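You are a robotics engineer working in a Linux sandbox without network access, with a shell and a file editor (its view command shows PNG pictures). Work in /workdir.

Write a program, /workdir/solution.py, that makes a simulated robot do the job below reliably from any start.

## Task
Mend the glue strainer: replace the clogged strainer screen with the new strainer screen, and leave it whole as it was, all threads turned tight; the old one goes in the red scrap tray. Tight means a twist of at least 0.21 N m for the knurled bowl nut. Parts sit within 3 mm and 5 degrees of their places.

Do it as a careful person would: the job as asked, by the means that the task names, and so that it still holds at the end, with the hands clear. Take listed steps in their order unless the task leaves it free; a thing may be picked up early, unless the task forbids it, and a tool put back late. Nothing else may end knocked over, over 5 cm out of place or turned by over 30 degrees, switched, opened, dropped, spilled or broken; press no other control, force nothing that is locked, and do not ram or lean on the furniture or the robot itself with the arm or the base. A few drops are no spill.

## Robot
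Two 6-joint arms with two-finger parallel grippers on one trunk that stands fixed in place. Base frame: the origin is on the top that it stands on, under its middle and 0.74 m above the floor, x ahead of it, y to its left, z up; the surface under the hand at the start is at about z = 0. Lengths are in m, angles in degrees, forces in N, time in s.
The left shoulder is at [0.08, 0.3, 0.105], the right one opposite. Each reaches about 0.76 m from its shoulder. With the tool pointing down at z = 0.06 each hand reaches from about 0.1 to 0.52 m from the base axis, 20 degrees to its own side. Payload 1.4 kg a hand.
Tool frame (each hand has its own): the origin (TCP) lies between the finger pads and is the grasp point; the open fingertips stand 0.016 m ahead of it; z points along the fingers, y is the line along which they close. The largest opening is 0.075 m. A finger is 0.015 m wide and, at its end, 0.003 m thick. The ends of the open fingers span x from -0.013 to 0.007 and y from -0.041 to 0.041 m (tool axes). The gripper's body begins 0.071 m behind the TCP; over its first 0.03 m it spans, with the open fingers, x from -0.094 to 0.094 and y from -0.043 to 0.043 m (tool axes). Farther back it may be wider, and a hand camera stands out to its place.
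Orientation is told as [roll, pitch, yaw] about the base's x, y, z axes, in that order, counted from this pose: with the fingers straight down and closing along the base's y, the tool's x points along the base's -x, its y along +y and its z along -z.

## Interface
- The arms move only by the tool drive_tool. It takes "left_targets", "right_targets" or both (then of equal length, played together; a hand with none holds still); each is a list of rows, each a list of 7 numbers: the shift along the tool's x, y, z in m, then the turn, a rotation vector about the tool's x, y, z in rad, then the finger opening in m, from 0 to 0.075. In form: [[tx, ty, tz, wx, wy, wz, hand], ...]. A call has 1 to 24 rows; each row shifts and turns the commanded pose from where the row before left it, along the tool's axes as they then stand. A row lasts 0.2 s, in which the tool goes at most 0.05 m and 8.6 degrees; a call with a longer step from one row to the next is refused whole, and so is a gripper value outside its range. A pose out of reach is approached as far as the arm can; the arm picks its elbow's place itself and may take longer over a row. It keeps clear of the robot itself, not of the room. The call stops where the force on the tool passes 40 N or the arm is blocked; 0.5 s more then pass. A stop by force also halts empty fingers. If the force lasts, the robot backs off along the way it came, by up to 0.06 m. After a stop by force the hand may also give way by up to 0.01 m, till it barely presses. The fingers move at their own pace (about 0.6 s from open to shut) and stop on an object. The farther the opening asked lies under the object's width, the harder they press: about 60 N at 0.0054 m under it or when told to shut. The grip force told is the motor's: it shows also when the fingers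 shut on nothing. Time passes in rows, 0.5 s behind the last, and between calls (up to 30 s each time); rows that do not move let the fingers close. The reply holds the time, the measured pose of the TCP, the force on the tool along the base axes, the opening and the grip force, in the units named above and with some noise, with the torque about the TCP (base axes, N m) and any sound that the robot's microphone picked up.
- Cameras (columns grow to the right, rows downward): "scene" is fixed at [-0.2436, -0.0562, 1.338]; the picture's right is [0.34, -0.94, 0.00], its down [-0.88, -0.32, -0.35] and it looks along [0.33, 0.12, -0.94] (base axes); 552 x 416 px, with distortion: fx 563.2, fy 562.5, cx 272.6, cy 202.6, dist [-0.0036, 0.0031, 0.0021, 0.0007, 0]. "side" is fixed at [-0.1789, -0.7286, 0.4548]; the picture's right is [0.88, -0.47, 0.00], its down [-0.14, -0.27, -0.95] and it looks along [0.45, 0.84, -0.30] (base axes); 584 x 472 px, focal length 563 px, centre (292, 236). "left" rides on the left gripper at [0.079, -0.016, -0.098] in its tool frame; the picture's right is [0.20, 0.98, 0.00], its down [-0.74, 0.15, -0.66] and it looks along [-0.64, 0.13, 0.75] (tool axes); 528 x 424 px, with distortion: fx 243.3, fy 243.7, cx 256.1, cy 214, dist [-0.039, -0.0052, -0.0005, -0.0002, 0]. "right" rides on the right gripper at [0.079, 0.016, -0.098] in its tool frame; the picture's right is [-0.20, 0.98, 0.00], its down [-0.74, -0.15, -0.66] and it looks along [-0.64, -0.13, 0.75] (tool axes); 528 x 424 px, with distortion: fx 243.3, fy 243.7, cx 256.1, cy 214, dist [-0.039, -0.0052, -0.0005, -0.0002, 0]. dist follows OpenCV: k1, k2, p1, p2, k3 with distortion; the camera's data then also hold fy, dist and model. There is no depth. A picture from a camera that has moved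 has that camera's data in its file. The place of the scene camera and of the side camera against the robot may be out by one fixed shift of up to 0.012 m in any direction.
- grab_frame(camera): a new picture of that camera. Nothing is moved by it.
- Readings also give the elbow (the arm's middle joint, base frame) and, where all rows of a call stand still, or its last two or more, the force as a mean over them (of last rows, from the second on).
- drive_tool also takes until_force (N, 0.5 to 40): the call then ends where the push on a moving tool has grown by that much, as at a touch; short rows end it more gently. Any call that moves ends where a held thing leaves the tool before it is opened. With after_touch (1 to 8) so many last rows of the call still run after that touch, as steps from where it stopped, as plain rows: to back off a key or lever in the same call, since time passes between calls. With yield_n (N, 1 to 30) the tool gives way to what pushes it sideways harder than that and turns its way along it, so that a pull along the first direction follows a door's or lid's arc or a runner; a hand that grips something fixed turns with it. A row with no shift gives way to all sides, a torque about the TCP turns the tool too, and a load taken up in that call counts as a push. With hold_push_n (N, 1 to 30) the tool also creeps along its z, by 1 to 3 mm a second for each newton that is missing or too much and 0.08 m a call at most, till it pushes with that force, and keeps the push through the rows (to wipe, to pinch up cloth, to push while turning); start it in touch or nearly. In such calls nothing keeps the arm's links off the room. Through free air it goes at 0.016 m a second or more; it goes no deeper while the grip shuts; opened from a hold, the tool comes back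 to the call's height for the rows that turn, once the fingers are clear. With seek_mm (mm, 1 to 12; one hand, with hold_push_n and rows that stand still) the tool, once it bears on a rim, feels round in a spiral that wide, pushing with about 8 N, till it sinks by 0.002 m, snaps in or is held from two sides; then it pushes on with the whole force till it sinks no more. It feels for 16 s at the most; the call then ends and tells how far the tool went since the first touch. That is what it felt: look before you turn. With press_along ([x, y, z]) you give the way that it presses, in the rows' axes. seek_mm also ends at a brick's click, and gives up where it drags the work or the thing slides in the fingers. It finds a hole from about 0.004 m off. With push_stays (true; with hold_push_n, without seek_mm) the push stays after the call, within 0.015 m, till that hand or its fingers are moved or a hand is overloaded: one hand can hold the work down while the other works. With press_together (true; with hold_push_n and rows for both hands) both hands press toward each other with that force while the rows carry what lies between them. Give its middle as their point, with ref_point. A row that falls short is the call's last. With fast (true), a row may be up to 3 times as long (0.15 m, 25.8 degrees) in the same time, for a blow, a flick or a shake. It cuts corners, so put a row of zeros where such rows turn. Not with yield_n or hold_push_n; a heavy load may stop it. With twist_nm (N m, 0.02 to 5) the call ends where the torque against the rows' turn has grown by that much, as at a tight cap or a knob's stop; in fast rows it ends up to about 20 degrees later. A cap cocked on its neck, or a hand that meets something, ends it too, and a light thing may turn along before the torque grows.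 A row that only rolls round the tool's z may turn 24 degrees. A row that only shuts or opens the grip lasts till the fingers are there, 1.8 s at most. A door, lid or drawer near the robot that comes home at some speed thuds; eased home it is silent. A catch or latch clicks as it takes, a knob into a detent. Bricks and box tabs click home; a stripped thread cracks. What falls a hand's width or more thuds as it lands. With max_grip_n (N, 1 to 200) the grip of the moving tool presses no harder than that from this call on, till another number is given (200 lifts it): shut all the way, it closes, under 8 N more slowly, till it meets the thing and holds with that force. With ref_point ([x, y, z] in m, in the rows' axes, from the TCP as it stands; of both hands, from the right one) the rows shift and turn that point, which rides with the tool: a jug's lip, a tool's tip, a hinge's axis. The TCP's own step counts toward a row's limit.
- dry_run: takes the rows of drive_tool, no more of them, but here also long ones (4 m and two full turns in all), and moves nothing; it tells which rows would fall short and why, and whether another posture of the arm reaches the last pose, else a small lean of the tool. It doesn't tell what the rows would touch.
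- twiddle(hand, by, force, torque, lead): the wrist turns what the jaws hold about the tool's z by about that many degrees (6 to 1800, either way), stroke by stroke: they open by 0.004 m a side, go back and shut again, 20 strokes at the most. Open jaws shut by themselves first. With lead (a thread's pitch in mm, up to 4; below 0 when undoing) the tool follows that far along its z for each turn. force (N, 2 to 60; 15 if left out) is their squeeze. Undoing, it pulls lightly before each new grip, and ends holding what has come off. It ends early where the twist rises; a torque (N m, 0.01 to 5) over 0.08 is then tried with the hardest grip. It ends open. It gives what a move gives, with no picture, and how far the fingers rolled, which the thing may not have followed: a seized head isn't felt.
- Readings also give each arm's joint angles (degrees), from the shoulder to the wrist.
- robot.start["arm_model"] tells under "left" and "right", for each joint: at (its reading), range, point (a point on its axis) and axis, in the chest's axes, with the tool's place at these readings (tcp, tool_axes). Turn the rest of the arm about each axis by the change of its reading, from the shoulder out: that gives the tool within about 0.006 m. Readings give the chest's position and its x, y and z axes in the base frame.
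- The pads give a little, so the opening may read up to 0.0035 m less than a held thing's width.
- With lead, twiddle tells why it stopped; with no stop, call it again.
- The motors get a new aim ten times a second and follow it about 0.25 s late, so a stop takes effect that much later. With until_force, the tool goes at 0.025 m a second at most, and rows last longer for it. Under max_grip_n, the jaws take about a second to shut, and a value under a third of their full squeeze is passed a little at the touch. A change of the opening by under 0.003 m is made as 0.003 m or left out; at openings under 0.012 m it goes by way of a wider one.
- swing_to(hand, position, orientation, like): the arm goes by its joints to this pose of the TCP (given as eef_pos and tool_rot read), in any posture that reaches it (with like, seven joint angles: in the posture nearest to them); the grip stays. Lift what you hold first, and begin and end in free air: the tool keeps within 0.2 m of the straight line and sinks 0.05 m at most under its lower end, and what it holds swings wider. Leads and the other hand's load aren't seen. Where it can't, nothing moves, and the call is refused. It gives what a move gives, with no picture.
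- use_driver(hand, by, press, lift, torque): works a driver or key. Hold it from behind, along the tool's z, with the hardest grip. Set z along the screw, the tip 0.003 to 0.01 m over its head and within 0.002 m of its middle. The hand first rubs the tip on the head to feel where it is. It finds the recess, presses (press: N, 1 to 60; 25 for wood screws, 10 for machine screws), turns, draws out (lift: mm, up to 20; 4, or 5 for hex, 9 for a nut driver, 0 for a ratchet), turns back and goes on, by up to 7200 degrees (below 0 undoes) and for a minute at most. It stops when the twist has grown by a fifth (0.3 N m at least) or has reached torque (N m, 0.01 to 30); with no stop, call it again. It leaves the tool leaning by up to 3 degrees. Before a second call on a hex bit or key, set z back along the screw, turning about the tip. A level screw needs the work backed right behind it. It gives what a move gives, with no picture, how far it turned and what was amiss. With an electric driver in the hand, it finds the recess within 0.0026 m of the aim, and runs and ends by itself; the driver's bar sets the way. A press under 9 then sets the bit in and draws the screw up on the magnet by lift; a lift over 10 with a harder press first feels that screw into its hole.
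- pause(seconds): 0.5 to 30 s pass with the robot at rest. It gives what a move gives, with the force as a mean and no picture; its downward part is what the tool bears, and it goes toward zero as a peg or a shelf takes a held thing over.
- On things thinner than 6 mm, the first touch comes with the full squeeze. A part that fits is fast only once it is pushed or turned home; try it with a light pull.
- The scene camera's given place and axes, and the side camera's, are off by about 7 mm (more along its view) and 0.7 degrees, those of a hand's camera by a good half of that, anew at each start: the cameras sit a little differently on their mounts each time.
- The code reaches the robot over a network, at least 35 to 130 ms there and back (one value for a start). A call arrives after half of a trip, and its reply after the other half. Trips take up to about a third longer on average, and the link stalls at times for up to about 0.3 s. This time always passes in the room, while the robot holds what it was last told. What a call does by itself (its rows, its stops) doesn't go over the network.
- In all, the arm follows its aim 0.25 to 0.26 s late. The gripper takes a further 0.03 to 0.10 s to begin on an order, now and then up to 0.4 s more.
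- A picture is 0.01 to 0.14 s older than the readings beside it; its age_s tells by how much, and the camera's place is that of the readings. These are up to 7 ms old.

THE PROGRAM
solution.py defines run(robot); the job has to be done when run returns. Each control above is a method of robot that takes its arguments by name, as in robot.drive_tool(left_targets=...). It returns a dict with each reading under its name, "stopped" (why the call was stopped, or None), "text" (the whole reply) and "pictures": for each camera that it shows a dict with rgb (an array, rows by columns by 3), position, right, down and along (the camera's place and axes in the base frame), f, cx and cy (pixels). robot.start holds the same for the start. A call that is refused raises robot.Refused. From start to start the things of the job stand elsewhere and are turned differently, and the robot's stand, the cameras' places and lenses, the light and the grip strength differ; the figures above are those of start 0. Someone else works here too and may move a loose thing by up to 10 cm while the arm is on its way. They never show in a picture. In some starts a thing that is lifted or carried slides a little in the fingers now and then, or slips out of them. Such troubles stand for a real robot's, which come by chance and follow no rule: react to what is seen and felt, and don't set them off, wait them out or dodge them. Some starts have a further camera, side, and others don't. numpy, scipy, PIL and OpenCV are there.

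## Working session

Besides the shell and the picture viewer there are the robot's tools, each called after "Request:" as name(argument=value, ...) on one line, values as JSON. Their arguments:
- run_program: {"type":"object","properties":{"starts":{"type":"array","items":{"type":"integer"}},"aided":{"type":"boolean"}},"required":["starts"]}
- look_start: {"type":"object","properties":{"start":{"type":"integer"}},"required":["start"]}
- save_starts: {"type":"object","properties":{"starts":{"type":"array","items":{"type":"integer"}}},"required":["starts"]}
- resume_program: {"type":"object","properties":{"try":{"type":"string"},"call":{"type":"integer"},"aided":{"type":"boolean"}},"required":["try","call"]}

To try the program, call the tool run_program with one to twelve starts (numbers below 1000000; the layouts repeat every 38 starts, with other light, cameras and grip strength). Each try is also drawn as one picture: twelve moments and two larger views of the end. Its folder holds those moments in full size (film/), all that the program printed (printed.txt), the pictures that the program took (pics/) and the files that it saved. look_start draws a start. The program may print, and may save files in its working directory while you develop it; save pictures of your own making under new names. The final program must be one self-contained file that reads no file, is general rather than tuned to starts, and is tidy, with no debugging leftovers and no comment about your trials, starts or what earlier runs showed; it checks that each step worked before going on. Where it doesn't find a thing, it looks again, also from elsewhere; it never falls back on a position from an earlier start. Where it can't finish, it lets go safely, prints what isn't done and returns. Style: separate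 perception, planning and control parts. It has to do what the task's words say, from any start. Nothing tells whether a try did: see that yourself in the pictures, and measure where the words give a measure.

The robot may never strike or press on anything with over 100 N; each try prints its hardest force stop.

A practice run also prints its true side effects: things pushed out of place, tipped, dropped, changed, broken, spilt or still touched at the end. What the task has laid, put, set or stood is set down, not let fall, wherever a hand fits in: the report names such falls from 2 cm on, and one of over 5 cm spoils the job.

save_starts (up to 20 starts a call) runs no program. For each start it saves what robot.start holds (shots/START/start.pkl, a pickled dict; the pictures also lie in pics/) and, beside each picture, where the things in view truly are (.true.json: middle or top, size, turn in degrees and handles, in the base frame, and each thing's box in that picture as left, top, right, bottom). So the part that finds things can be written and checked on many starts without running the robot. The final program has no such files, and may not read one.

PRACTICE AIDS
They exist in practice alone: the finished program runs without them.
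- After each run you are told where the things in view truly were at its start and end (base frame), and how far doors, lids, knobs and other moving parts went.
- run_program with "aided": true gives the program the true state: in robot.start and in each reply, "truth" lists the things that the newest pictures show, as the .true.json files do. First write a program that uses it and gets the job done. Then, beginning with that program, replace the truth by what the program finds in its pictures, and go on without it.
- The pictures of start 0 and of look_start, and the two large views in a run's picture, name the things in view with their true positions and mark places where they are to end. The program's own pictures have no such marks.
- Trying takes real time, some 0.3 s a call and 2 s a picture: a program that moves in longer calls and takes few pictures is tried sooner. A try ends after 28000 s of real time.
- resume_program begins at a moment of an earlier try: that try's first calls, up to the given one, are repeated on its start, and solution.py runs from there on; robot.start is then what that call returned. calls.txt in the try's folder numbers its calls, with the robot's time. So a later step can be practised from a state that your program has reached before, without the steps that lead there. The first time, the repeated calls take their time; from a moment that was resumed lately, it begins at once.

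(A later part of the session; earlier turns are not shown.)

```bash
cd /workdir && sed -n 305,470p src/50_task.py
```

```text
                                       arm.chain.bearing(place)[:, None] + HEADINGS)
        return headings[0], room[0]

    def grips(self, part, play):
        """For each arm and lean, the grip on a part that leaves most room."""
        askew, on_stud, opening = self.scene.askew(part), part in self.scene.stack, opening_for(part, play)
        frame = inverse(askew) @ self.scene.frame(part)
        for arm in self.arms:
            space, place = self.work_space(arm, part, on_stud, opening), place_of(frame)
            for tilt, headings in ways_to_grip(part, frame, arm.chain.bearing(place)):
                for pitch in filter(sees_stud, PITCHES) if on_stud else PITCHES:
                    in_hand = grip_of(part.tilted(tilt), pitch)
                    heading, room = best_headings(space, place[None], in_hand, hover_height(on_stud),
                                                  headings[None], askew)
                    yield Grip(arm, tilt, in_hand, heading[0], opening, room[0], tool_for(place, heading[0], in_hand))

    def merit(self, grip, part, goal):
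        """How good a grip is, in m of room; much less if it does not get the part on toward its goal."""
        held, room = part.tilted(grip.tilt), min(grip.room, AMPLE)
        awkward = abs(pitch_of(grip.in_hand) - part.pitch)
        onward = AMPLE if goal is ASIDE else self.heading_at(grip.arm, held, grip.in_hand, goal)[1]
        righter = righter_tilt(held, grip.in_hand, 5 * DEG)
        if onward >= ENOUGH:
            worth = min(room, onward) - 0.02 * awkward
        elif goal is STUD_SEAT and righter is not None:
            worth = room - 0.05 * abs(righter - resting_tilt(righter))
        else:
            worth = room - 0.02 * awkward - 0.04
        tries = sum(map(grip.resembles, self.grips_tried))
        return worth - 0.008 * (grip.arm is not self.arms[0]) - 0.015 * tries ** 2

    def choose_grip(self, part, goal):
        """The best grip with room to take the part; where it is tight, with the fingers less open."""
        for play, room in ((10 * MM, 2 * ENOUGH), (6 * MM, ENOUGH), (4 * MM, -ENOUGH)):
            grips = [grip for grip in self.grips(part, play) if grip.room > room]
            if grips:
                grip = max(grips, key=lambda grip: self.merit(grip, part, goal))
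                self.grips_tried.append(grip)
                LOG('grip', part=part.name, side=grip.arm.side, room=grip.room, play=play, tilt=grip.tilt / DEG, pitch=pitch_of(grip.in_hand) / DEG, heading=wrap(grip.heading - grip.arm.chain.bearing(place_of(self.scene.frame(part)))) / DEG)
                return grip
        raise Trouble(f"there is no room to take the {part.name}")

    def check_stack(self):
        """Make sure that the uppermost part on the stud is there, and see how it sits."""
        scene = self.scene
        for part in scene.stack[-1:]:
            frame = self.pose_on_stud(part)
            if frame is None:
                scene.lose(part)
                raise Trouble(f"the {part.name} is not on the stud")
            if part in scene.unseated or (frame[2, 3] > part.seat + 4 * MM and part is not self.nut):
                scene.unseated[part] = frame
        self.stack_is_sure = True

    def take(self, part, goal):
        """Take a part off the stud or up from the top."""
        self.dropped.discard(part)
        self.puts_tried = 0
        self.watch()
        grip = self.choose_grip(part, goal)
        self.calibrate(grip.arm)
        grip.arm.set_jaws(grip.opening)
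        if part in self.scene.stack:
            self.take_off(grip, part)
        else:
            self.pick_up(grip, part)

    def shut_on(self, arm, part, frame):
        """Shut the fingers on a part whose frame has this pose; they bring it to their middle."""
        arm.set_jaws(0, part.squeeze)
        if not arm.holds(part):
            raise Trouble(f"the fingers missed the {part.name}")
        in_hand = inverse(arm.tool()) @ frame
        in_hand = in_hand @ level_pose(0.0, 0.0, -np.arctan2(in_hand[1, 0], in_hand[1, 1]))
        grip_point = carry(inverse(in_hand), GRIP_POINT[None])[0]
        arm.load, arm.in_hand = part, in_hand @ pose([0, grip_point[1], 0])

    def take_off(self, grip, part):
        arm, askew, frame = grip.arm, self.scene.askew(part), self.scene.frame(part)

        def upright(height):
            return tool_for(self.stud() + height * UP, grip.heading, grip.in_hand)

        seat, leans = frame[2, 3], askew[2, 2] < np.cos(2 * DEG)
        self.come_over(arm, upright(hover_height(True) + 0.012 * (part.height < 0.03)))
        self.look(arm, at_stud=True)
        if part is self.nut:
            self.unscrew(grip)
        else:
            if leans:
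                arm.slide(askew @ upright(seat + part.height - part.reach + 0.015))
            arm.slide(askew @ upright(seat + 8 * MM))
            self.look(arm, at_stud=True)
            arm.close_in(askew @ upright(seat))
            arm.settle(askew @ upright(seat), 1.2 * MM)
            self.shut_on(arm, part, frame)
            if leans:
                arm.slide(upright(seat + 5 * MM), 0.004)
        self.scene.remove(part)
        self.way_back = upright(hover_height(True))
        self.back_out(arm, 0.008)
        self.look(arm)

    def pick_up(self, grip, part):
        arm, frames = grip.arm, self.scene.frames
        x, y, z = place_of(frames[part])
        part.tilt, frames[part] = grip.tilt, level_pose(x, y, grip.heading, z)

        def grasp(height=0.0):
            return raised(frames[part], height) @ inverse(grip.in_hand)

        def check_place(within):
            was = frames[part]
            if part in self.look_down(arm)[1]:
                self.scene.lose(part)
                raise Trouble(f"the {part.name} is not where it was")
            if apart(frames[part], was) > within:
                raise Trouble(f"the {part.name} has been moved")

        above = clear_height(part, grip.in_hand)
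        self.come_over(arm, grasp(above))
        check_place(20 * MM)
        room = self.work_space(arm, part, False, grip.opening).room(np.array([grasp(above), grasp()]))
        if room < min(grip.room, 2 * ENOUGH) - 4 * MM:
            raise Trouble(f"there is no room to take the {part.name}")
        arm.close_in(grasp(part.top() + 0.014 - tip_height(grip.in_hand)), 0.012)
        check_place(8 * MM)
        arm.close_in(grasp(3 * MM))
        arm.close_in(grasp())
        self.shut_on(arm, part, frames[part])
        self.way_back = grasp(hover_height(False))
        self.scene.remove(part)
        self.back_out(arm)
        self.look(arm)

    # ---- letting go

    def let_go(self, arm):
        arm.set_jaws(opening_for(arm.load))
        arm.load = None

    def lower(self, arm, place, heading):
        """Bring the load down till the top bears it."""
        def holding(height):
            return tool_for(place + height * UP, heading, arm.in_hand)

        arm.close_in(holding(10 * MM), 0.012)
        arm.close_in(holding(-PRESS), 0.004)
        for deeper in (2, 3, 4):
            if self.load_height(arm) < place[2] - (deeper - 2) * PRESS - 2 * MM:
                arm.slide(holding(-deeper * PRESS), 0.004)
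        LOG('down', arm=arm)
        if not -3 * PRESS < self.load_height(arm) - place[2] < 9 * MM:
            self.scene.obstacles.append(drum(0.03, 0, 0.02, *place[:2]))
            raise Trouble(f"the {arm.load.name} finds no level place to rest on")

    def set_down(self, arm, place, heading, in_tray=False):
        part, scene = arm.load, self.scene
        self.come_over(arm, tool_for(place + (hover_height(False) - place[2]) * UP, heading, arm.in_hand))
        seen, _ = self.look_down(arm)
        if in_tray:
            if TRAY not in seen:
                self.way_back = None
                self.find(TRAY, arm.tool())
            if TRAY not in seen or np.linalg.norm(self.goal_place(part, SCRAP) - place) > 0.02:
                raise Trouble("the tray is not where it was")
```

```bash
cd /workdir && cat src/00_head.py src/30_planning.py
```

```text
"""Replace the clogged screen of the glue strainer and close the strainer again.

The file has five parts: geometry (poses, arms, the things of the job), perception
(finding those things in pictures), planning (grips and free paths), control (moving
one arm) and the task, which uses the others step by step.
Lengths are in m and angles in rad. A pose is a 4 x 4 matrix in the base frame.
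"""
import copy
from contextlib import suppress
from dataclasses import dataclass, replace
from functools import partial

import cv2
import numpy as np
from scipy import ndimage
from scipy.sparse.csgraph import dijkstra
from scipy.spatial.transform import Rotation

MM = 0.001
DEG = np.pi / 180
UP = np.array([0.0, 0.0, 1.0])
SIDES = ("left", "right")


class Trouble(Exception):
    """A step did not work out."""


# ======================================================================================
# Planning
# ======================================================================================

GRIP_POINT = np.array([0, 0, 0.011])    # the place in the tool frame that goes on a part's axis
JOINT_MARGIN, STRETCHED = 2.5 * DEG, 20 * DEG     # the latter is an angle of the elbow
FLOOR, MARGIN = 0.06, 0.03      # on its way, a hand keeps the margin to things and to a floor over the top
ENOUGH, AMPLE = 3 * MM, 20 * MM     # room to work in
PITCHES = np.arange(-50, 51, 5) * DEG
PUT_PITCHES = {STANDING: (-10 * DEG, 55 * DEG), LYING: (-38 * DEG, 38 * DEG)}
MOST_TIPPING = 17 * DEG     # a part let go this far from a way of resting falls into it
HEADINGS = np.arange(-130, 131, 10) * DEG       # from the way in which the arm reaches out


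def tool_axes(heading, pitch):
    """Fingers down, leaning by `pitch` toward `heading` and closing level across it."""
    heading, pitch = np.broadcast_arrays(heading, pitch)
    return turn(heading[..., None] * UP) @ turn(pitch[..., None] * [0, -1, 0]) @ FINGERS_DOWN


def grip_of(part, pitch):
    """The pose of a part's frame in the tool frame when it is gripped with this lean."""
    axes = tool_axes(0.0, pitch)
    if part.lies():
        point = carry(part.shape(), np.outer([part.reach + 8.5 * MM], UP))[0]
    else:
        point = (part.reach + (FINGER_TIP - GRIP_POINT[2]) * np.cos(pitch) + 7 * MM * abs(np.sin(pitch))) * UP
    return inverse(pose(point - axes @ GRIP_POINT, axes))


def pitch_of(in_hand):
    """The hand's lean when it holds a part's frame level."""
    return np.arctan2(in_hand[2, 0], -in_hand[2, 2])


def sees_stud(pitch, slack=1 * DEG):
    """Whether the hand's camera sees the stud below it when the hand leans so."""
    return -slack < pitch < 35 * DEG + slack


def tip_height(in_hand):
    """How high the fingertips are in a held part's frame."""
    return carry(inverse(in_hand), np.outer([FINGER_TIP], UP))[0, 2]


def is_firm(part, in_hand):
    """Whether a held part has not slid far toward the fingertips."""
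    slid = tip_height(in_hand) - tip_height(grip_of(part, pitch_of(in_hand)))
    return slid < (part.height - part.reach) / 2


def retilted(part, in_hand, tilt):
    """The pose of a held part's frame in the tool frame, if the part is to be put down with another tilt."""
    return in_hand @ part.shape() @ inverse(part.tilted(tilt).shape())


def righter_tilt(part, in_hand, spare=0.0):
    """A tilt with which the hand can let go of its part so that it comes to rest nearer to standing, or None.

    The hand leans less than it could by `spare`.
    """
    for rest in [STANDING] if part.lies() else [LYING, -LYING] if part.tilt == FLIPPED else []:
        pitch, (low, high) = pitch_of(retilted(part, in_hand, rest)), PUT_PITCHES[abs(rest)]
        short = pitch - np.clip(pitch, low + spare, high - spare)
        if abs(short) < MOST_TIPPING:
            return rest + short
    return None


def resting_tilt(tilt):
    return round(tilt / LYING) * LYING


def ways_to_grip(part, frame, bearing):
    """The headings from which a part can be gripped, each with the tilt that it has as seen that way."""
    if not part.lies():
        return [(part.tilt, bearing + HEADINGS)]
    ends = yaw_of(frame) + np.array([0, np.pi])
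    return [(part.tilt, ends[:1 if part.one_way else 2]), (-part.tilt, ends[1 if part.one_way else 0:])]


def tool_for(place, heading, in_hand):
    """Tool poses that hold a part with its frame at `place`."""
    return level_pose(place[..., 0], place[..., 1], heading, place[..., 2]) @ inverse(in_hand)


class Space:
    """Where one arm is free to be, with a given opening and load, among given solids."""

    def __init__(self, model, solids, opening, load=np.empty((0, 4))):
        self.model, self.chain, self.solids = model, model.body, solids
        own = hand_spheres(model.side, opening)
        self.hand, self.bulk = np.vstack([own, load]), np.flatnonzero(own[:, 2] < -15 * MM)
        self.radii = np.r_[self.hand[:, 3], 0.045, 0.042, 0.045, 0.045, 0.045, 0.055]

    def slack(self, q):
        """How far the joints are from their ends."""
        read = self.model.read_joints(np.nan_to_num(q))
        return np.minimum(read - self.chain.low, self.chain.high - read).min(-1) - JOINT_MARGIN

    def solve(self, tools, seed=None):
        """Joint angles for true tool poses; NaN where a joint would be near its end."""
        q = self.chain.solve(tools, seed)
        q[self.slack(q) < 0] = np.nan
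        return q

    def gaps(self, q):
        """Clearance of postures (n, 6) to the floor, the arm itself and each solid: (n, 2 + solids)."""
        tool, points, _ = self.chain.skeleton(q)
        elbow, wrist = points[:, 2], points[:, 3]
        arm = [points[:, 4], wrist] + [elbow + (wrist - elbow) * u + 0.025 * UP for u in (0.75, 0.5, 0.25)]
        centres = np.concatenate([carry(tool, self.hand[:, :3]), np.stack(arm + [elbow], 1)], 1)
        hand, own = centres[:, :len(self.hand)], []
        for start, end, radius in [(points[:, 0] * [1, 1, 0], points[:, 0], 0.048),
                                   (points[:, 0], points[:, 1], 0.048), (points[:, 1], elbow, 0.038)]:
            span, offsets = (end - start)[:, None], hand - start[:, None]
            along = np.clip((offsets * span).sum(-1) / (span ** 2).sum(-1), 0, 1)
            own.append(np.linalg.norm(offsets - along[..., None] * span, axis=-1) - radius - self.hand[:, 3])
        columns = [(centres[..., 2] - self.radii).min(1) - FLOOR, np.min(own, (0, 2))]
        columns += [(solid.distance(centres) - self.radii).min(1) for solid in self.solids]
        return np.stack(columns, 1)

    def room(self, tools):
        """The least room along each run of tool poses (..., m, 4, 4), with the fingers free to touch the top.

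        Room to the arm itself counts half, joints near their ends as little room, a pose out of reach as -1.
        """
        q = self.solve(tools).reshape((-1,) + tools.shape[-3:-2] + (6,))
        reachable = np.isfinite(q).all((1, 2))
        result = np.full(len(q), -1.0)
        if reachable.any():
            q, bulk = q[reachable].reshape(-1, 6), self.hand[self.bulk]
            over_top = (carry(self.chain.forward(q), bulk[:, :3])[..., 2] - bulk[:, 3]).min(1)
            gaps = self.gaps(q)
            gaps = [gaps[:, 1] / 2, gaps[:, 2:].min(1), 2 * over_top,
                    ENOUGH + 0.2 * self.slack(q), ENOUGH + 0.05 * (q[:, 2] - STRETCHED)]
            result[reachable] = np.min(gaps, 0).reshape(reachable.sum(), -1).min(1)
        return result.reshape(tools.shape[:-3])

    def is_free(self, start, end, margin):
        """Whether the straight way between two postures keeps the margin, or what its ends keep."""
        u = np.linspace(0, 1, int(np.abs(end - start).max() / (2 * DEG)) + 3)[:, None]
        gaps = self.gaps(start + (end - start) * u)
        first, last = np.minimum(gaps[0], margin), np.minimum(gaps[-1], margin)
        needed = np.minimum(first + (margin - first) * u, last + (margin - last) * (1 - u))
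        return bool((gaps >= needed - 1.5 * MM).all())

    def stations(self, start, end, margin, count, random):
        """Free postures above and between two postures, to travel by."""
        u = random.choice([0.0, 1.0, 0.25, 0.5, 0.75], (count, 1), p=[0.3, 0.3, 0.1, 0.2, 0.1])
        steps = random.normal(size=(count, 6)) * [0.08, 0.08, 0.08, 0.1, 0.1, 0.6]
        steps[:, 2] = np.abs(steps[:, 2])
        steps *= random.uniform(0.2, 1.2, (count, 1))
        q = start + (end - start) * u
        tools = nudge(self.chain.forward(q), steps)
        outward = np.cross(unit(place_of(tools) - [*self.chain.base, 0]), UP)
        tools = nudge(tools, np.c_[np.zeros((count, 3)), outward * steps[:, 2:3] * 3])
        q = self.solve(tools, q)
        q = q[np.isfinite(q).all(1)]
        return q[self.gaps(q).min(1) >= margin] if len(q) else q

    def search(self, nodes, margin, neighbours):
        """The shortest free way from nodes[0] to nodes[1] over the others, or None."""
        lengths = np.linalg.norm((nodes[:, None] - nodes) * [1.2, 1, 1, 0.7, 0.7, 0.4], axis=-1)
        near = lengths.argsort(1).argsort(1) <= neighbours
        lengths = np.where(near | near.T, lengths + 0.05, 0)
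        checked = set()
        for _ in range(400):
            cost, before = dijkstra(lengths, indices=1, return_predecessors=True)
            if np.isinf(cost[0]):
                return None
            path = [0]
            while path[-1] != 1:
                path.append(before[path[-1]])
            for a, b in set(zip(path, path[1:])) - checked:
                if self.is_free(nodes[a], nodes[b], margin):
                    checked.add((a, b))
                else:
                    lengths[a, b] = lengths[b, a] = 0
            if checked.issuperset(zip(path, path[1:])):
                return nodes[path]
        return None

    def route(self, start, end, margin):
        """Postures that lead from start to end with the margin kept, or None."""
        if self.is_free(start, end, margin):
            return np.array([start, end])
        random = np.random.default_rng(0)
        for count, neighbours in ((200, 20), (800, 12), (1500, 30)):
            stations = self.stations(start, end, margin, count, random)
            path = self.search(np.vstack([start, end, stations]), margin, neighbours)
            if path is not None:
                return self.search(np.vstack([start, end, path[1:-1]]), margin, len(path))
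        return None


def opening_for(part, play=10 * MM):
    return min(2 * (part.radius + play), FULL_OPENING)


def hover_height(on_stud):
    """The height of a held part's frame before it goes down, or after it has come up."""
    return STUD_TOP + 12 * MM if on_stud else FLOOR + MARGIN


def clear_height(part, in_hand):
    """How far the open hand rises from its grip on a part till it is clear of the part and the floor."""
    return max(FLOOR + MARGIN, part.top() + 0.025) - tip_height(in_hand)


def upright_runs(places, headings, in_hand, top):
    """Tool poses (..., 3) that take a held part from places straight up to the height `top`."""
    rises = np.multiply.outer(top - places[..., 2], [0, 0.35, 1])
    return tool_for(places[..., None, :] + rises[..., None] * UP, headings[..., None], in_hand)


def best_headings(space, places, in_hand, top, headings, askew=np.eye(4)):
    """For each place (n, 3), that of its headings (n, m) with most room to work there, and that room."""
    runs = upright_runs(places[:, None], headings, in_hand, top)
    room = space.room(runs if np.allclose(askew, np.eye(4)) else np.concatenate([runs, askew @ runs], -3))
    turned = wrap(headings - space.chain.bearing(places)[:, None])
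    merit = np.minimum(room, MARGIN) - 0.2 * np.clip(room, ENOUGH, AMPLE) * turned ** 2
    best = np.arange(len(places)), merit.argmax(1)
    return headings[best], room[best]


def parking_place(space, places, part, in_hand, goal, next_foot):
    """Where a held part can wait: (place, heading), clear of all else and handy for the arm that takes it on.

    A part that lies is put across the way in which the arm reaches out: then the hand can lean to either end.
    """
    away, onward = (np.linalg.norm(places[:, :2] - foot, axis=1) for foot in (space.chain.base, next_foot))
    gaps = np.min([solid.distance(places + height * UP) for solid in space.solids for height in (0.01, 0.06)], 0)
    gaps -= np.hypot(part.radius, part.height / 2 * part.lies())
    wanted_gap = 0.07 if part.tilt == STANDING else 0.12
    merit = (np.minimum(gaps, wanted_gap) - 0.08 * np.linalg.norm(places - goal, axis=1)
             - np.maximum(onward - 0.39, 0) - 0.4 * np.maximum(0.26 - np.minimum(onward, away), 0))
    merit[(away < 0.19) | (away > 0.43) | (gaps < 0.015) | (places[:, 0] < 0.1)] = -np.inf
    order = np.argsort(-merit)[:np.isfinite(merit).sum()]
    turns = np.array([-100, -80, 80, 100]) * DEG if part.lies() else HEADINGS[1::3]
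    for some in np.array_split(order, len(order) // 200 + 1) if len(order) else []:
        headings = space.chain.bearing(places[some])[:, None] + turns
        headings, room = best_headings(space, places[some], in_hand, hover_height(False), headings)
        best = (merit[some] + 3 * np.minimum(room, MARGIN)).argmax()
        if room[best] > 2 * ENOUGH:
            return places[some[best]], headings[best]
    return None


def stroke_headings(space, stud, nut, in_hand, middle):
    """The range of headings round `middle` in which the hand can turn the nut."""
    angles = middle + np.arange(-36, 37) * 5 * DEG
    runs = upright_runs(stud + nut.seat * UP, angles, in_hand, nut.seat + THREAD_PITCH * THREAD_TURNS + 4 * MM)
    q = space.solve(runs)
    free = np.isfinite(q).all((1, 2)) & (space.gaps(np.nan_to_num(q[:, 0]))[:, 1:].min(1) > 15 * MM)
    low, high = (int(np.argmin(np.r_[side, False])) for side in (free[35::-1], free[37:]))
    while low + high > 36:
        low, high = (low - 1, high) if low > high else (low, high - 1)
    return angles[36 - low], angles[36 + high]


def viewpoints(space, points, margin, hiders=(), count=6000):
    """Postures in which the hand's camera has the points clear of the fingers, and the first one not hidden."""
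    random = np.random.default_rng(0)
    places = np.c_[points[0, :2] + random.normal(0, 0.07, (count, 2)), random.uniform(0.11, 0.27, count)]
    headings = space.chain.bearing(places) + random.uniform(-100, 100, count) * DEG
    tools = pose(places, tool_axes(headings, random.uniform(0, 35, count) * DEG))
    cameras = tools @ space.model.true_mount()
    local = carry(inverse(cameras), points)
    right, down = local[..., 0] / local[..., 2], local[..., 1] / local[..., 2]
    framed = ((local[..., 2] > 0) & (np.abs(right) < 0.6) & (down > -0.72) & (down < -0.1)).all(1)
    chosen = [i for i in np.flatnonzero(framed)[:1000] if not blocked(place_of(cameras[i]), points[0], hiders)]
    q = space.solve(tools[chosen]) if chosen else np.empty((0, 6))
    q = q[np.isfinite(q).all(1)]
    gaps = space.gaps(q) if len(q) else np.empty((0, 3))
    return q[(gaps[:, :2].min(1) > MARGIN) & (gaps[:, 2:].min(1) > margin)]


def resting_posture(space):
    """A posture high up and out to the arm's own side."""
    bearings = np.arange(30, 91, 10) * DEG * np.sign(space.chain.base[1])
    places = np.c_[space.chain.base + 0.24 * np.c_[np.cos(bearings), np.sin(bearings)], 0 * bearings + 0.18]
    q = space.chain.solve(pose(places, tool_axes(bearings, 20 * DEG)))
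    room = np.minimum(space.gaps(q)[:, 2:].min(1), 0.09)
    return q[(room - 0.01 * np.abs(np.abs(bearings) - 60 * DEG)).argmax()]
```

```bash
cd /workdir && cat src/40_control.py src/21_things.py
```

```text
# ======================================================================================
# Control
# ======================================================================================

ROWS_PER_CALL = 24
MOST_LEAD = np.repeat([8 * MM, 2.5 * DEG], 3)      # a tool that lags by more is held back by something


class Arm:
    """Moves one arm. Poses given and returned are true ones, as far as its model knows."""

    def __init__(self, robot, side):
        self.robot, self.side, self.model = robot, side, ArmModel(robot.start, side)
        self.chain = self.model.chain
        self.take_reading(robot.start)
        self.aim = self.chain.forward(self.read)    # the commanded pose, as the motors see it
        self.lead = np.zeros(6)                     # the nudge by which the command has to lead here
        self.jaws = FULL_OPENING                    # the commanded opening
        self.load, self.in_hand = None, None        # the held part and its pose in the tool frame
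        self.at_rest = self.read                    # its posture while the other arm works

    def value(self, name):
        return np.array(self.reading[f"{self.side}_{name}"])

    def opening(self):
        return float(self.value("opening"))

    def take_reading(self, reading):
        self.reading, self.read = reading, np.array(reading[f"{self.side}_joint angles"])[Chain.JOINTS] * DEG
        axes = Rotation.from_euler("xyz", self.value("tool_rot"), degrees=True).as_matrix()
        self.take_pose(pose(self.value("eef_pos"), axes @ FINGERS_DOWN))

    def wake(self, reading):
        """Take over an arm that was left to itself, and has sunk a little."""
        self.take_reading(reading)
        self.aim = self.chain.forward(self.read)

    def take_pose(self, read_pose):
        q = self.chain.solve(read_pose, self.read)
        self.read = q if np.isfinite(q).all() else self.read

    def joints(self):
        return self.model.true_joints(self.read)

    def tool(self):
        return self.model.body.forward(self.joints())

    def load_frame(self):
        return self.tool() @ self.in_hand

    def holds(self, part):
        return abs(self.opening() - 2 * part.radius) < 4.5 * MM

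    def aims_for(self, tools):
        """What the motors have to read for the tool to be truly at these poses."""
        q = self.model.body.solve(tools, self.joints())
        if not np.isfinite(q).all():
            raise Trouble("a pose is out of reach")
        return self.chain.forward(self.model.read_joints(q))

    def rows_to(self, aims):
        """Rows, none too long, that lead through the aims; with each, where it ends once it is rounded."""
        here = self.aim
        for aim in aims:
            whole = step_between(here, aim)
            count = int(max(np.linalg.norm(whole[:3]) / 0.045, np.linalg.norm(whole[3:]) / (8.4 * DEG))) + 1
            for goal in nudge(here, np.outer(np.arange(1, count + 1) / count, whole)):
                change = inverse(here) @ goal
                step = np.round(np.r_[place_of(change), turn_vector(change[:3, :3])], 4)
                here = here @ pose(step[:3], turn(step[3:]))
                yield [*step.tolist(), self.jaws], here

    def send(self, aims, **options):
        """Send the motors through the aims. Returns why they did not go all the way, or None."""
        rows, ends = zip(*self.rows_to(aims))
        for first in range(0, len(rows), ROWS_PER_CALL):
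            call = slice(first, first + ROWS_PER_CALL)
            try:
                self.take_reading(self.robot.drive_tool(**{f"{self.side}_targets": list(rows[call])}, **options))
            except self.robot.Refused as refusal:
                return str(refusal)
            hindrance = self.reading["stopped"] or next((key for key in self.reading if "out of reach" in key), None)
            self.aim = ends[call][-1]
            if hindrance:
                self.aim, self.lead = self.chain.forward(self.read), np.zeros(6)
                return hindrance
        return None

    def drive(self, aims, **options):
        hindrance = self.send(aims, **options)
        if hindrance:
            raise Trouble(f"the {self.side} arm was held up: {hindrance}")

    def follow(self, postures):
        """Travel through free air along a route of joint angles."""
        fine = np.vstack([np.linspace(a, b, 60) for a, b in zip(postures, postures[1:])])
        aims = self.chain.forward(self.model.read_joints(fine))
        steps = step_between(aims[:-1], aims[1:])
        rows = np.max([np.linalg.norm(steps[:, :3], axis=1) / 0.025,
                       np.linalg.norm(steps[:, 3:], axis=1) / (6 * DEG),
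                       np.abs(np.diff(fine, axis=0)).max(1) / (7 * DEG)], 0)
        clock = np.r_[0, np.cumsum(rows)]
        ticks = np.r_[np.linspace(0, clock[-1], int(clock[-1]) + 2)[1:], clock[-1]]
        q = np.stack([np.interp(ticks, clock, angles) for angles in fine.T], 1)
        self.lead = np.zeros(6)
        self.drive(self.chain.forward(self.model.read_joints(q)))

    def slide(self, tool, pace=0.012):
        """Go straight to a pose, by at most `pace` a row."""
        step = step_between(self.aim, nudge(self.aims_for(tool), self.lead))
        count = int(max(np.linalg.norm(step[:3]) / pace, np.linalg.norm(step[3:]) / (6 * DEG))) + 1
        self.drive(nudge(self.aim, np.outer(np.r_[1:count + 1, count] / count, step)))

    def close_in(self, tool, pace=0.006):
        """Slide to a pose, making up for how far the soft joints now lag."""
        self.lead = np.clip(step_between(self.chain.forward(self.read), self.aim), -MOST_LEAD, MOST_LEAD)
        self.slide(tool, pace)

    def sweep(self, tools, **options):
        """Go through poses, one a row. Returns why the arm stopped early, or None."""
        return self.send(nudge(self.aims_for(tools), self.lead), **options)

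    def settle(self, tool, within=0.8 * MM, tries=3):
        for _ in range(tries):
            miss = step_between(self.tool(), tool)
            if np.linalg.norm(miss[:3]) < within and np.linalg.norm(miss[3:]) < 0.6 * DEG:
                return
            self.close_in(tool)

    def twist(self, angle):
        """Turn the command about the upright. Returns the torque that the hand then feels about it."""
        self.drive([nudge(self.aim, [0, 0, 0, 0, 0, angle])] * 3)
        return self.value("torque")[2]

    def set_jaws(self, opening, force=None):
        self.jaws = round(float(min(opening, FULL_OPENING)), 4)
        self.drive([self.aim], **({"max_grip_n": force} if force else {}))


class Cameras:
    """Takes pictures and says truly from where."""

    def __init__(self, robot, arms):
        self.robot, self.arms, self.errors = robot, arms, {}
        self.fixed_names = [name for name in ("scene", "side") if name in robot.start["pictures"]]

    def robot_solids(self, viewer=None):
        return [solid for arm in self.arms
                for solid in arm_capsules(arm.model.body, arm.joints(), arm is not viewer) + [foot_plate(arm.chain)]]

    def fixed(self, name, picture=None):
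        """A fixed camera's picture, without the arms."""
        view = View(picture or self.robot.grab_frame(camera=name)["pictures"][name])
        arms = [arm_capsules(arm.model.body, arm.joints()) for arm in self.arms]
        if name not in self.errors:
            self.errors[name] = camera_error(view, [arm.chain for arm in self.arms], sum(arms, MAST[1:]))
        view.frame, view.robot = self.errors[name] @ view.given, self.robot_solids()
        for _, *links in arms:
            for link in links:
                view.leave_out(replace(link, pad=0.7 * link.pad).corners())
        return view

    def bare(self, arm):
        view = View(self.robot.grab_frame(camera=arm.side)["pictures"][arm.side])
        arm.take_pose(view.given @ inverse(arm.model.mount))
        return view

    def hand(self, arm):
        """A hand's picture, without the fingers."""
        view = self.bare(arm)
        view.frame = arm.model.true_mount()
        for corners in finger_corners(arm.side, arm.opening()):
            view.leave_out(corners[[2, 3, 4, 5, 6]])
            view.leave_out(corners[[0, 1, 2, 6]])
        view.frame, view.height_doubt, view.robot = arm.model.camera(arm.read), 2.5 * MM, self.robot_solids(arm)
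        return view
# ---- what the things look like

BOWL_TINGE = 0.04       # how much more "glassy" the bowl's wall makes what is behind it


@dataclass
class Looks:
    """How to know a thing in a picture."""
    outline: object         # gives the Outline for an eye in the thing's frame
    colour: object          # tells for a view and poses how well the colours agree, up to about 1
    middle: np.ndarray      # a point that has to be in sight
    faint: float = 0.0      # how much its faint edges have to make up for a weak colour


def eyes_in(frames, view):
    return carry(inverse(frames), view.eye()[None])[..., 0, :]


def spots(*rows):
    """A colour test from rows of (colour, points that have it, weight). Points out of sight count little."""
    def test(view, frames):
        total = 0
        for colour, points, weight in rows:
            pixels = view.pixels(carry(frames, points))
            in_sight = np.maximum(view.at(view.open, pixels).mean(-1), 0.5)
            total = total + weight * view.at(view.map(colour), pixels).mean(-1) / in_sight
        return total
    return test


def ring(radius, height, count=8):
    return arc(radius, height, 0.0, np.pi, count, "any").points


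def frame_of_points(half_x, half_y, height):
    """Points round a level rectangle."""
    return box_outline(UP, half_x, half_y, height, height, 5, "any").points


def part_outline(part, eye, count=36):
    """A part's silhouette, the rim and the hole of the end that shows, and what is seen through the bowl."""
    shape, radius = part.shape(), part.radius
    eye = carry(inverse(shape), eye[..., None, :])[..., 0, :]
    (middle, half), above, below = facing(eye, radius), eye[..., 2] > part.height, eye[..., 2] < 0
    pieces = [drum_outline(eye, radius, part.hub, part.height, count, part.tint, "any" if part.is_clear() else None)]
    for rim, end, shows in ((part.height, part.height, above), (part.hub, 0, below)):
        if shows.any():
            pieces.append(arc(radius, rim, middle, half, count // 2, "any", 0.5 * shows * (half > 0.3)))
        if shows.any() and (end or not part.is_clear()):
            pieces.append(arc(part.hole, end, middle, np.pi, int(count * part.hole / radius) + 2,
                              "dark" if part.tint in ("brass", "any") else "any", shows))
    if part.hub and below.any():
        pieces.append(arc(HUB_RADIUS, 0, middle, np.pi, count // 4, "any", 0.5 * below))
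    if part.is_clear():
        pieces += [arc(radius - BOWL_WALL, 0, middle, np.pi, count, "any", 0.5),
                   arc(radius, part.height - BOWL_TOP, middle, half, count // 2, "any", 0.5 * (half > 0.3))]
    return Outline.join(pieces).moved(shape)


def part_colour(part, view, frames):
    """How well the colours just inside and outside a part's silhouette suit it."""
    frames = frames @ part.shape()
    eyes = eyes_in(frames, view)
    rim = drum_outline(eyes, part.radius, part.hub, part.height, 12, "any")
    centre = view.pixels(carry(frames, np.outer([part.hub + part.height], UP) / 2))
    spokes = view.pixels(carry(frames, rim.points)) - centre
    inner, outer = centre + 0.75 * spokes, centre + 1.3 * spokes
    weight = rim.weight[..., 0] * view.at(view.open, inner)

    def at(colour, pixels):
        return view.at(view.map(colour), pixels)

    def step(colour):
        return (at(colour, inner) - at(colour, outer)) * view.at(view.open, outer)

    def mean(values):
        return (values * weight).sum(-1) / np.maximum(weight.sum(-1), 0.6 * rim.weight.sum((-2, -1)))

    if part.is_clear():
        tinged = np.clip(2 - 2 * np.abs(step("glassy") / BOWL_TINGE - 1), -0.3, 1)
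        gleams = np.where(rim.points[..., 2] == part.height, 0.8 * ramp(step("level"), 0, 0.1), -1)
        return 0.65 * mean(np.maximum(tinged, gleams))
    if part.tint == "any":
        tinted = -mean(at("coloured", inner))
    else:
        tinted = mean(at(part.tint, inner) - 0.7 * at(part.tint, outer))
    if part.tint in ("red", "blue"):
        return tinted
    end = np.multiply.outer(part.height * (eyes[..., 2] > 0), UP)[..., None, :]
    hole, wall = (at("level", view.pixels(carry(frames, ring(radius, 0) + end))).mean(-1)
                  for radius in (part.hole / 2, part.hole + 2 * MM))
    dark_hole = ramp(wall - hole, 0.1, 0.9) * (np.abs(eyes[..., 2] - part.height / 2) > part.height / 2)
    if part.tint == "brass":
        return 0.75 * tinted + 0.35 * dark_hole
    lighter = mean(np.clip(step("level") / 0.15, -1, 1))
    return tinted + 0.7 * np.maximum(dark_hole, lighter * part.lies())


def part_looks(part):
    return Looks(partial(part_outline, part), partial(part_colour, part), part.top() * UP, 0.6 * part.is_clear())


def foot_outline(eye):
    """The strainer's blue plate, the block on it and the two brass fittings."""
    pieces = [box_outline(eye, 44 * MM, 58.3 * MM, 0, 8.4 * MM, 24, "blue"),
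              box_outline(eye, 33.6 * MM, 35.9 * MM, 8.4 * MM, 39.9 * MM, 12, "not blue")]
    radius, end = 6.2 * MM, 69.2 * MM
    for side in (-1, 1):
        frame = pose(24.2 * MM * UP, turn([-side * np.pi / 2, 0, 0]))
        local = carry(inverse(frame), eye[..., None, :])[..., 0, :]
        rim = facing(local, radius)[0] + np.pi * (local[..., 2] > end)
        pieces += [flanks(local, radius, 48 * MM, end, 6, "brass").moved(frame),
                   arc(radius, end, rim, 1.0, 4, "brass").moved(frame)]
    return pieces


def strainer_outline(eye, stack):
    """The strainer with the given parts on its stud."""
    plate, block, *fittings = foot_outline(eye)
    _, body, pipes, *above = STRAINER.body
    above += [part.body[0].moved(pose(part.seat * UP)) for part in stack]
    pieces = [plate.behind([body, pipes] + above, eye), block.behind([pipes] + above, eye)]
    pieces += [piece.behind([body] + above, eye) for piece in fittings]
    for x, y in ((1, 1), (1, -1), (-1, 1), (-1, -1)):
        at = np.array([x * 34.9, y * 49.9, 0]) * MM
        bolt = drum_outline(eye - at, 4.3 * MM, 8.4 * MM, 10 * MM, 6, "not blue").moved(pose(at))
        pieces.append(bolt.behind([body, pipes] + above, eye))
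    names, far = [part.name for part in stack], facing(eye, STUD_RADIUS)[0] + np.pi
    if "nut" in names:
        nut = stack[-1]
        pieces.append(part_outline(nut, eye - nut.seat * UP).moved(pose(nut.seat * UP)))
    else:
        foot = max([0.056] + [part.seat + part.height + 0.003 for part in stack])
        if foot < 0.120:
            pieces.append(flanks(eye, 3.6 * MM, foot, 0.124, int((0.124 - foot) / 0.004), "any"))
        pieces += [flanks(eye, 3.85 * MM, max(foot, 0.130), 0.143, 6, "any"),
                   arc(2.6 * MM, STUD_TOP, far, 1.0, 6, "any")]
    if "bowl" not in names:
        pieces.append(arc(28.5 * MM, 47.4 * MM, far, 1.3, 16, "dark", 0.5).behind(above[1:], eye))
    return Outline.join(pieces)


def strainer_looks():
    """The whole strainer from afar."""
    def outline(eye):
        return Outline.join(foot_outline(eye)[:1] + [drum_outline(eye, 16 * MM, 0.138, 0.151, 18, "brass")])

    fittings = np.array([(0, y, 0.028) for y in (-0.064, -0.052, 0.052, 0.064)])
    return Looks(outline, spots(("blue", frame_of_points(0.040, 0.053, 0.008), 1.5),
                                ("blue", frame_of_points(0.056, 0.070, 0), -1), ("brass", fittings, 0.5),
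                                ("brass", ring(0.010, 0.151), 0.5), ("coloured", ring(0.022, 0.060), -0.3)),
                 0.04 * UP)


def tray_looks():
    half_x, half_y = TRAY_HALF
    inside = np.vstack([frame_of_points(half_x - 0.005, half_y - 0.005, TRAY_HEIGHT),
                        frame_of_points(half_x / 2, half_y / 2, TRAY_HEIGHT / 2)])
    return Looks(lambda eye: box_outline(eye, half_x, half_y, 0, TRAY_HEIGHT, 12, "red"),
                 spots(("red", inside, 1), ("red", frame_of_points(half_x + 0.018, half_y + 0.018, 0.015), -1)),
                 TRAY_HEIGHT * UP)


def leaflet_looks():
    """The board's edges and the coloured drawings on it."""
    def on_board(*places):
        spread = [(0, y + dy, z + dz) for y, z in places for dy, dz in ((-8, 0), (8, 0), (0, -5), (0, 5))]
        return carry(LEAFLET_BOARD, np.array(spread) * MM)

    corners = np.array([(0, y * LEAFLET_HALF_WIDTH, z * LEAFLET_LENGTH) for y, z in ((1, 0), (-1, 0), (-1, 1), (1, 1))])
    edges = Outline.join([segment(a, b, unit(corners.mean(0) - (a + b) / 2), 20, "light")
                          for a, b in zip(corners, np.roll(corners, 1, 0))]).moved(LEAFLET_BOARD)
    blue = on_board((-53, 214), (-88, 263), (-128, 90), (-189, 90), (-128, 49), (-189, 49), (-60, 28), (140, 158))
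    blank = on_board(*[(y, z) for y in (190, 85, -10, -115) for z in (60, 225)], (-100, 290), (-170, 290))
    colour = spots(("blue", blue, 1), ("red", on_board((150, 78), (116, 127)), 0.5),
                   ("brass", on_board((49, 78), (13, 128)), 0.5), ("coloured", blank, -0.3))
    return Looks(lambda eye: edges, colour, LEAFLET_BOARD[:3, 2] * LEAFLET_LENGTH / 3)


def looks_of(thing):
    if isinstance(thing, Part):
        return part_looks(thing)
    return {STRAINER: strainer_looks, TRAY: tray_looks, LEAFLET: leaflet_looks}[thing]()


def robot_feet_outline(eye, chains):
    """The plates on which the arms stand, and the foot of the mast."""
    plates = [box_outline(eye - [*chain.base, 0], 0.035, 0.100, 0, 0.002, 24, "dark").moved(pose((*chain.base, 0)))
              for chain in chains]
    return Outline.join(plates + [drum_outline(eye, 0.05, 0, 0.045, 30, "any")])


# The outlines of the right hand's fingers as its camera sees them, each from the outer edge of
# its root over the tip to the inner edge, in mm from the finger's face. The left hand mirrors them.
FINGER_EDGES = {-1: [(5.0, -23.8, -63.7), (7.7, -20.9, -49.9), (7.5, -6.1, -14.0), (7.3, -1.7, 13.0),
                     (4.8, -0.5, 15.8), (-6.3, 0.0, 14.5), (-53.8, -2.9, -36.3)],
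                1: [(6.0, 24.4, -61.7), (6.2, 24.4, -53.8), (6.9, 6.5, -12.7), (7.5, 1.5, 12.9),
                    (4.7, -0.1, 16.1), (-8.3, -0.7, 12.7), (-61.3, 2.8, -46.5)]}


def finger_corners(side, opening):
    mirror = [1, -1 if side == "left" else 1, 1]
    return [(np.array(edge) * MM + [0, sign * opening / 2, 0]) * mirror for sign, edge in FINGER_EDGES.items()]


def fingers_outline(side, opening):
    pieces = []
    for corners in finger_corners(side, opening):
        middle = corners[[1, 2, 5, 6]].mean(0)
        pieces += [segment(a, b, unit(middle - (a + b) / 2), count, "dark")
                   for a, b, count in zip(corners, corners[1:], (3, 12, 8, 2, 3, 14))]
    return Outline.join(pieces)
```

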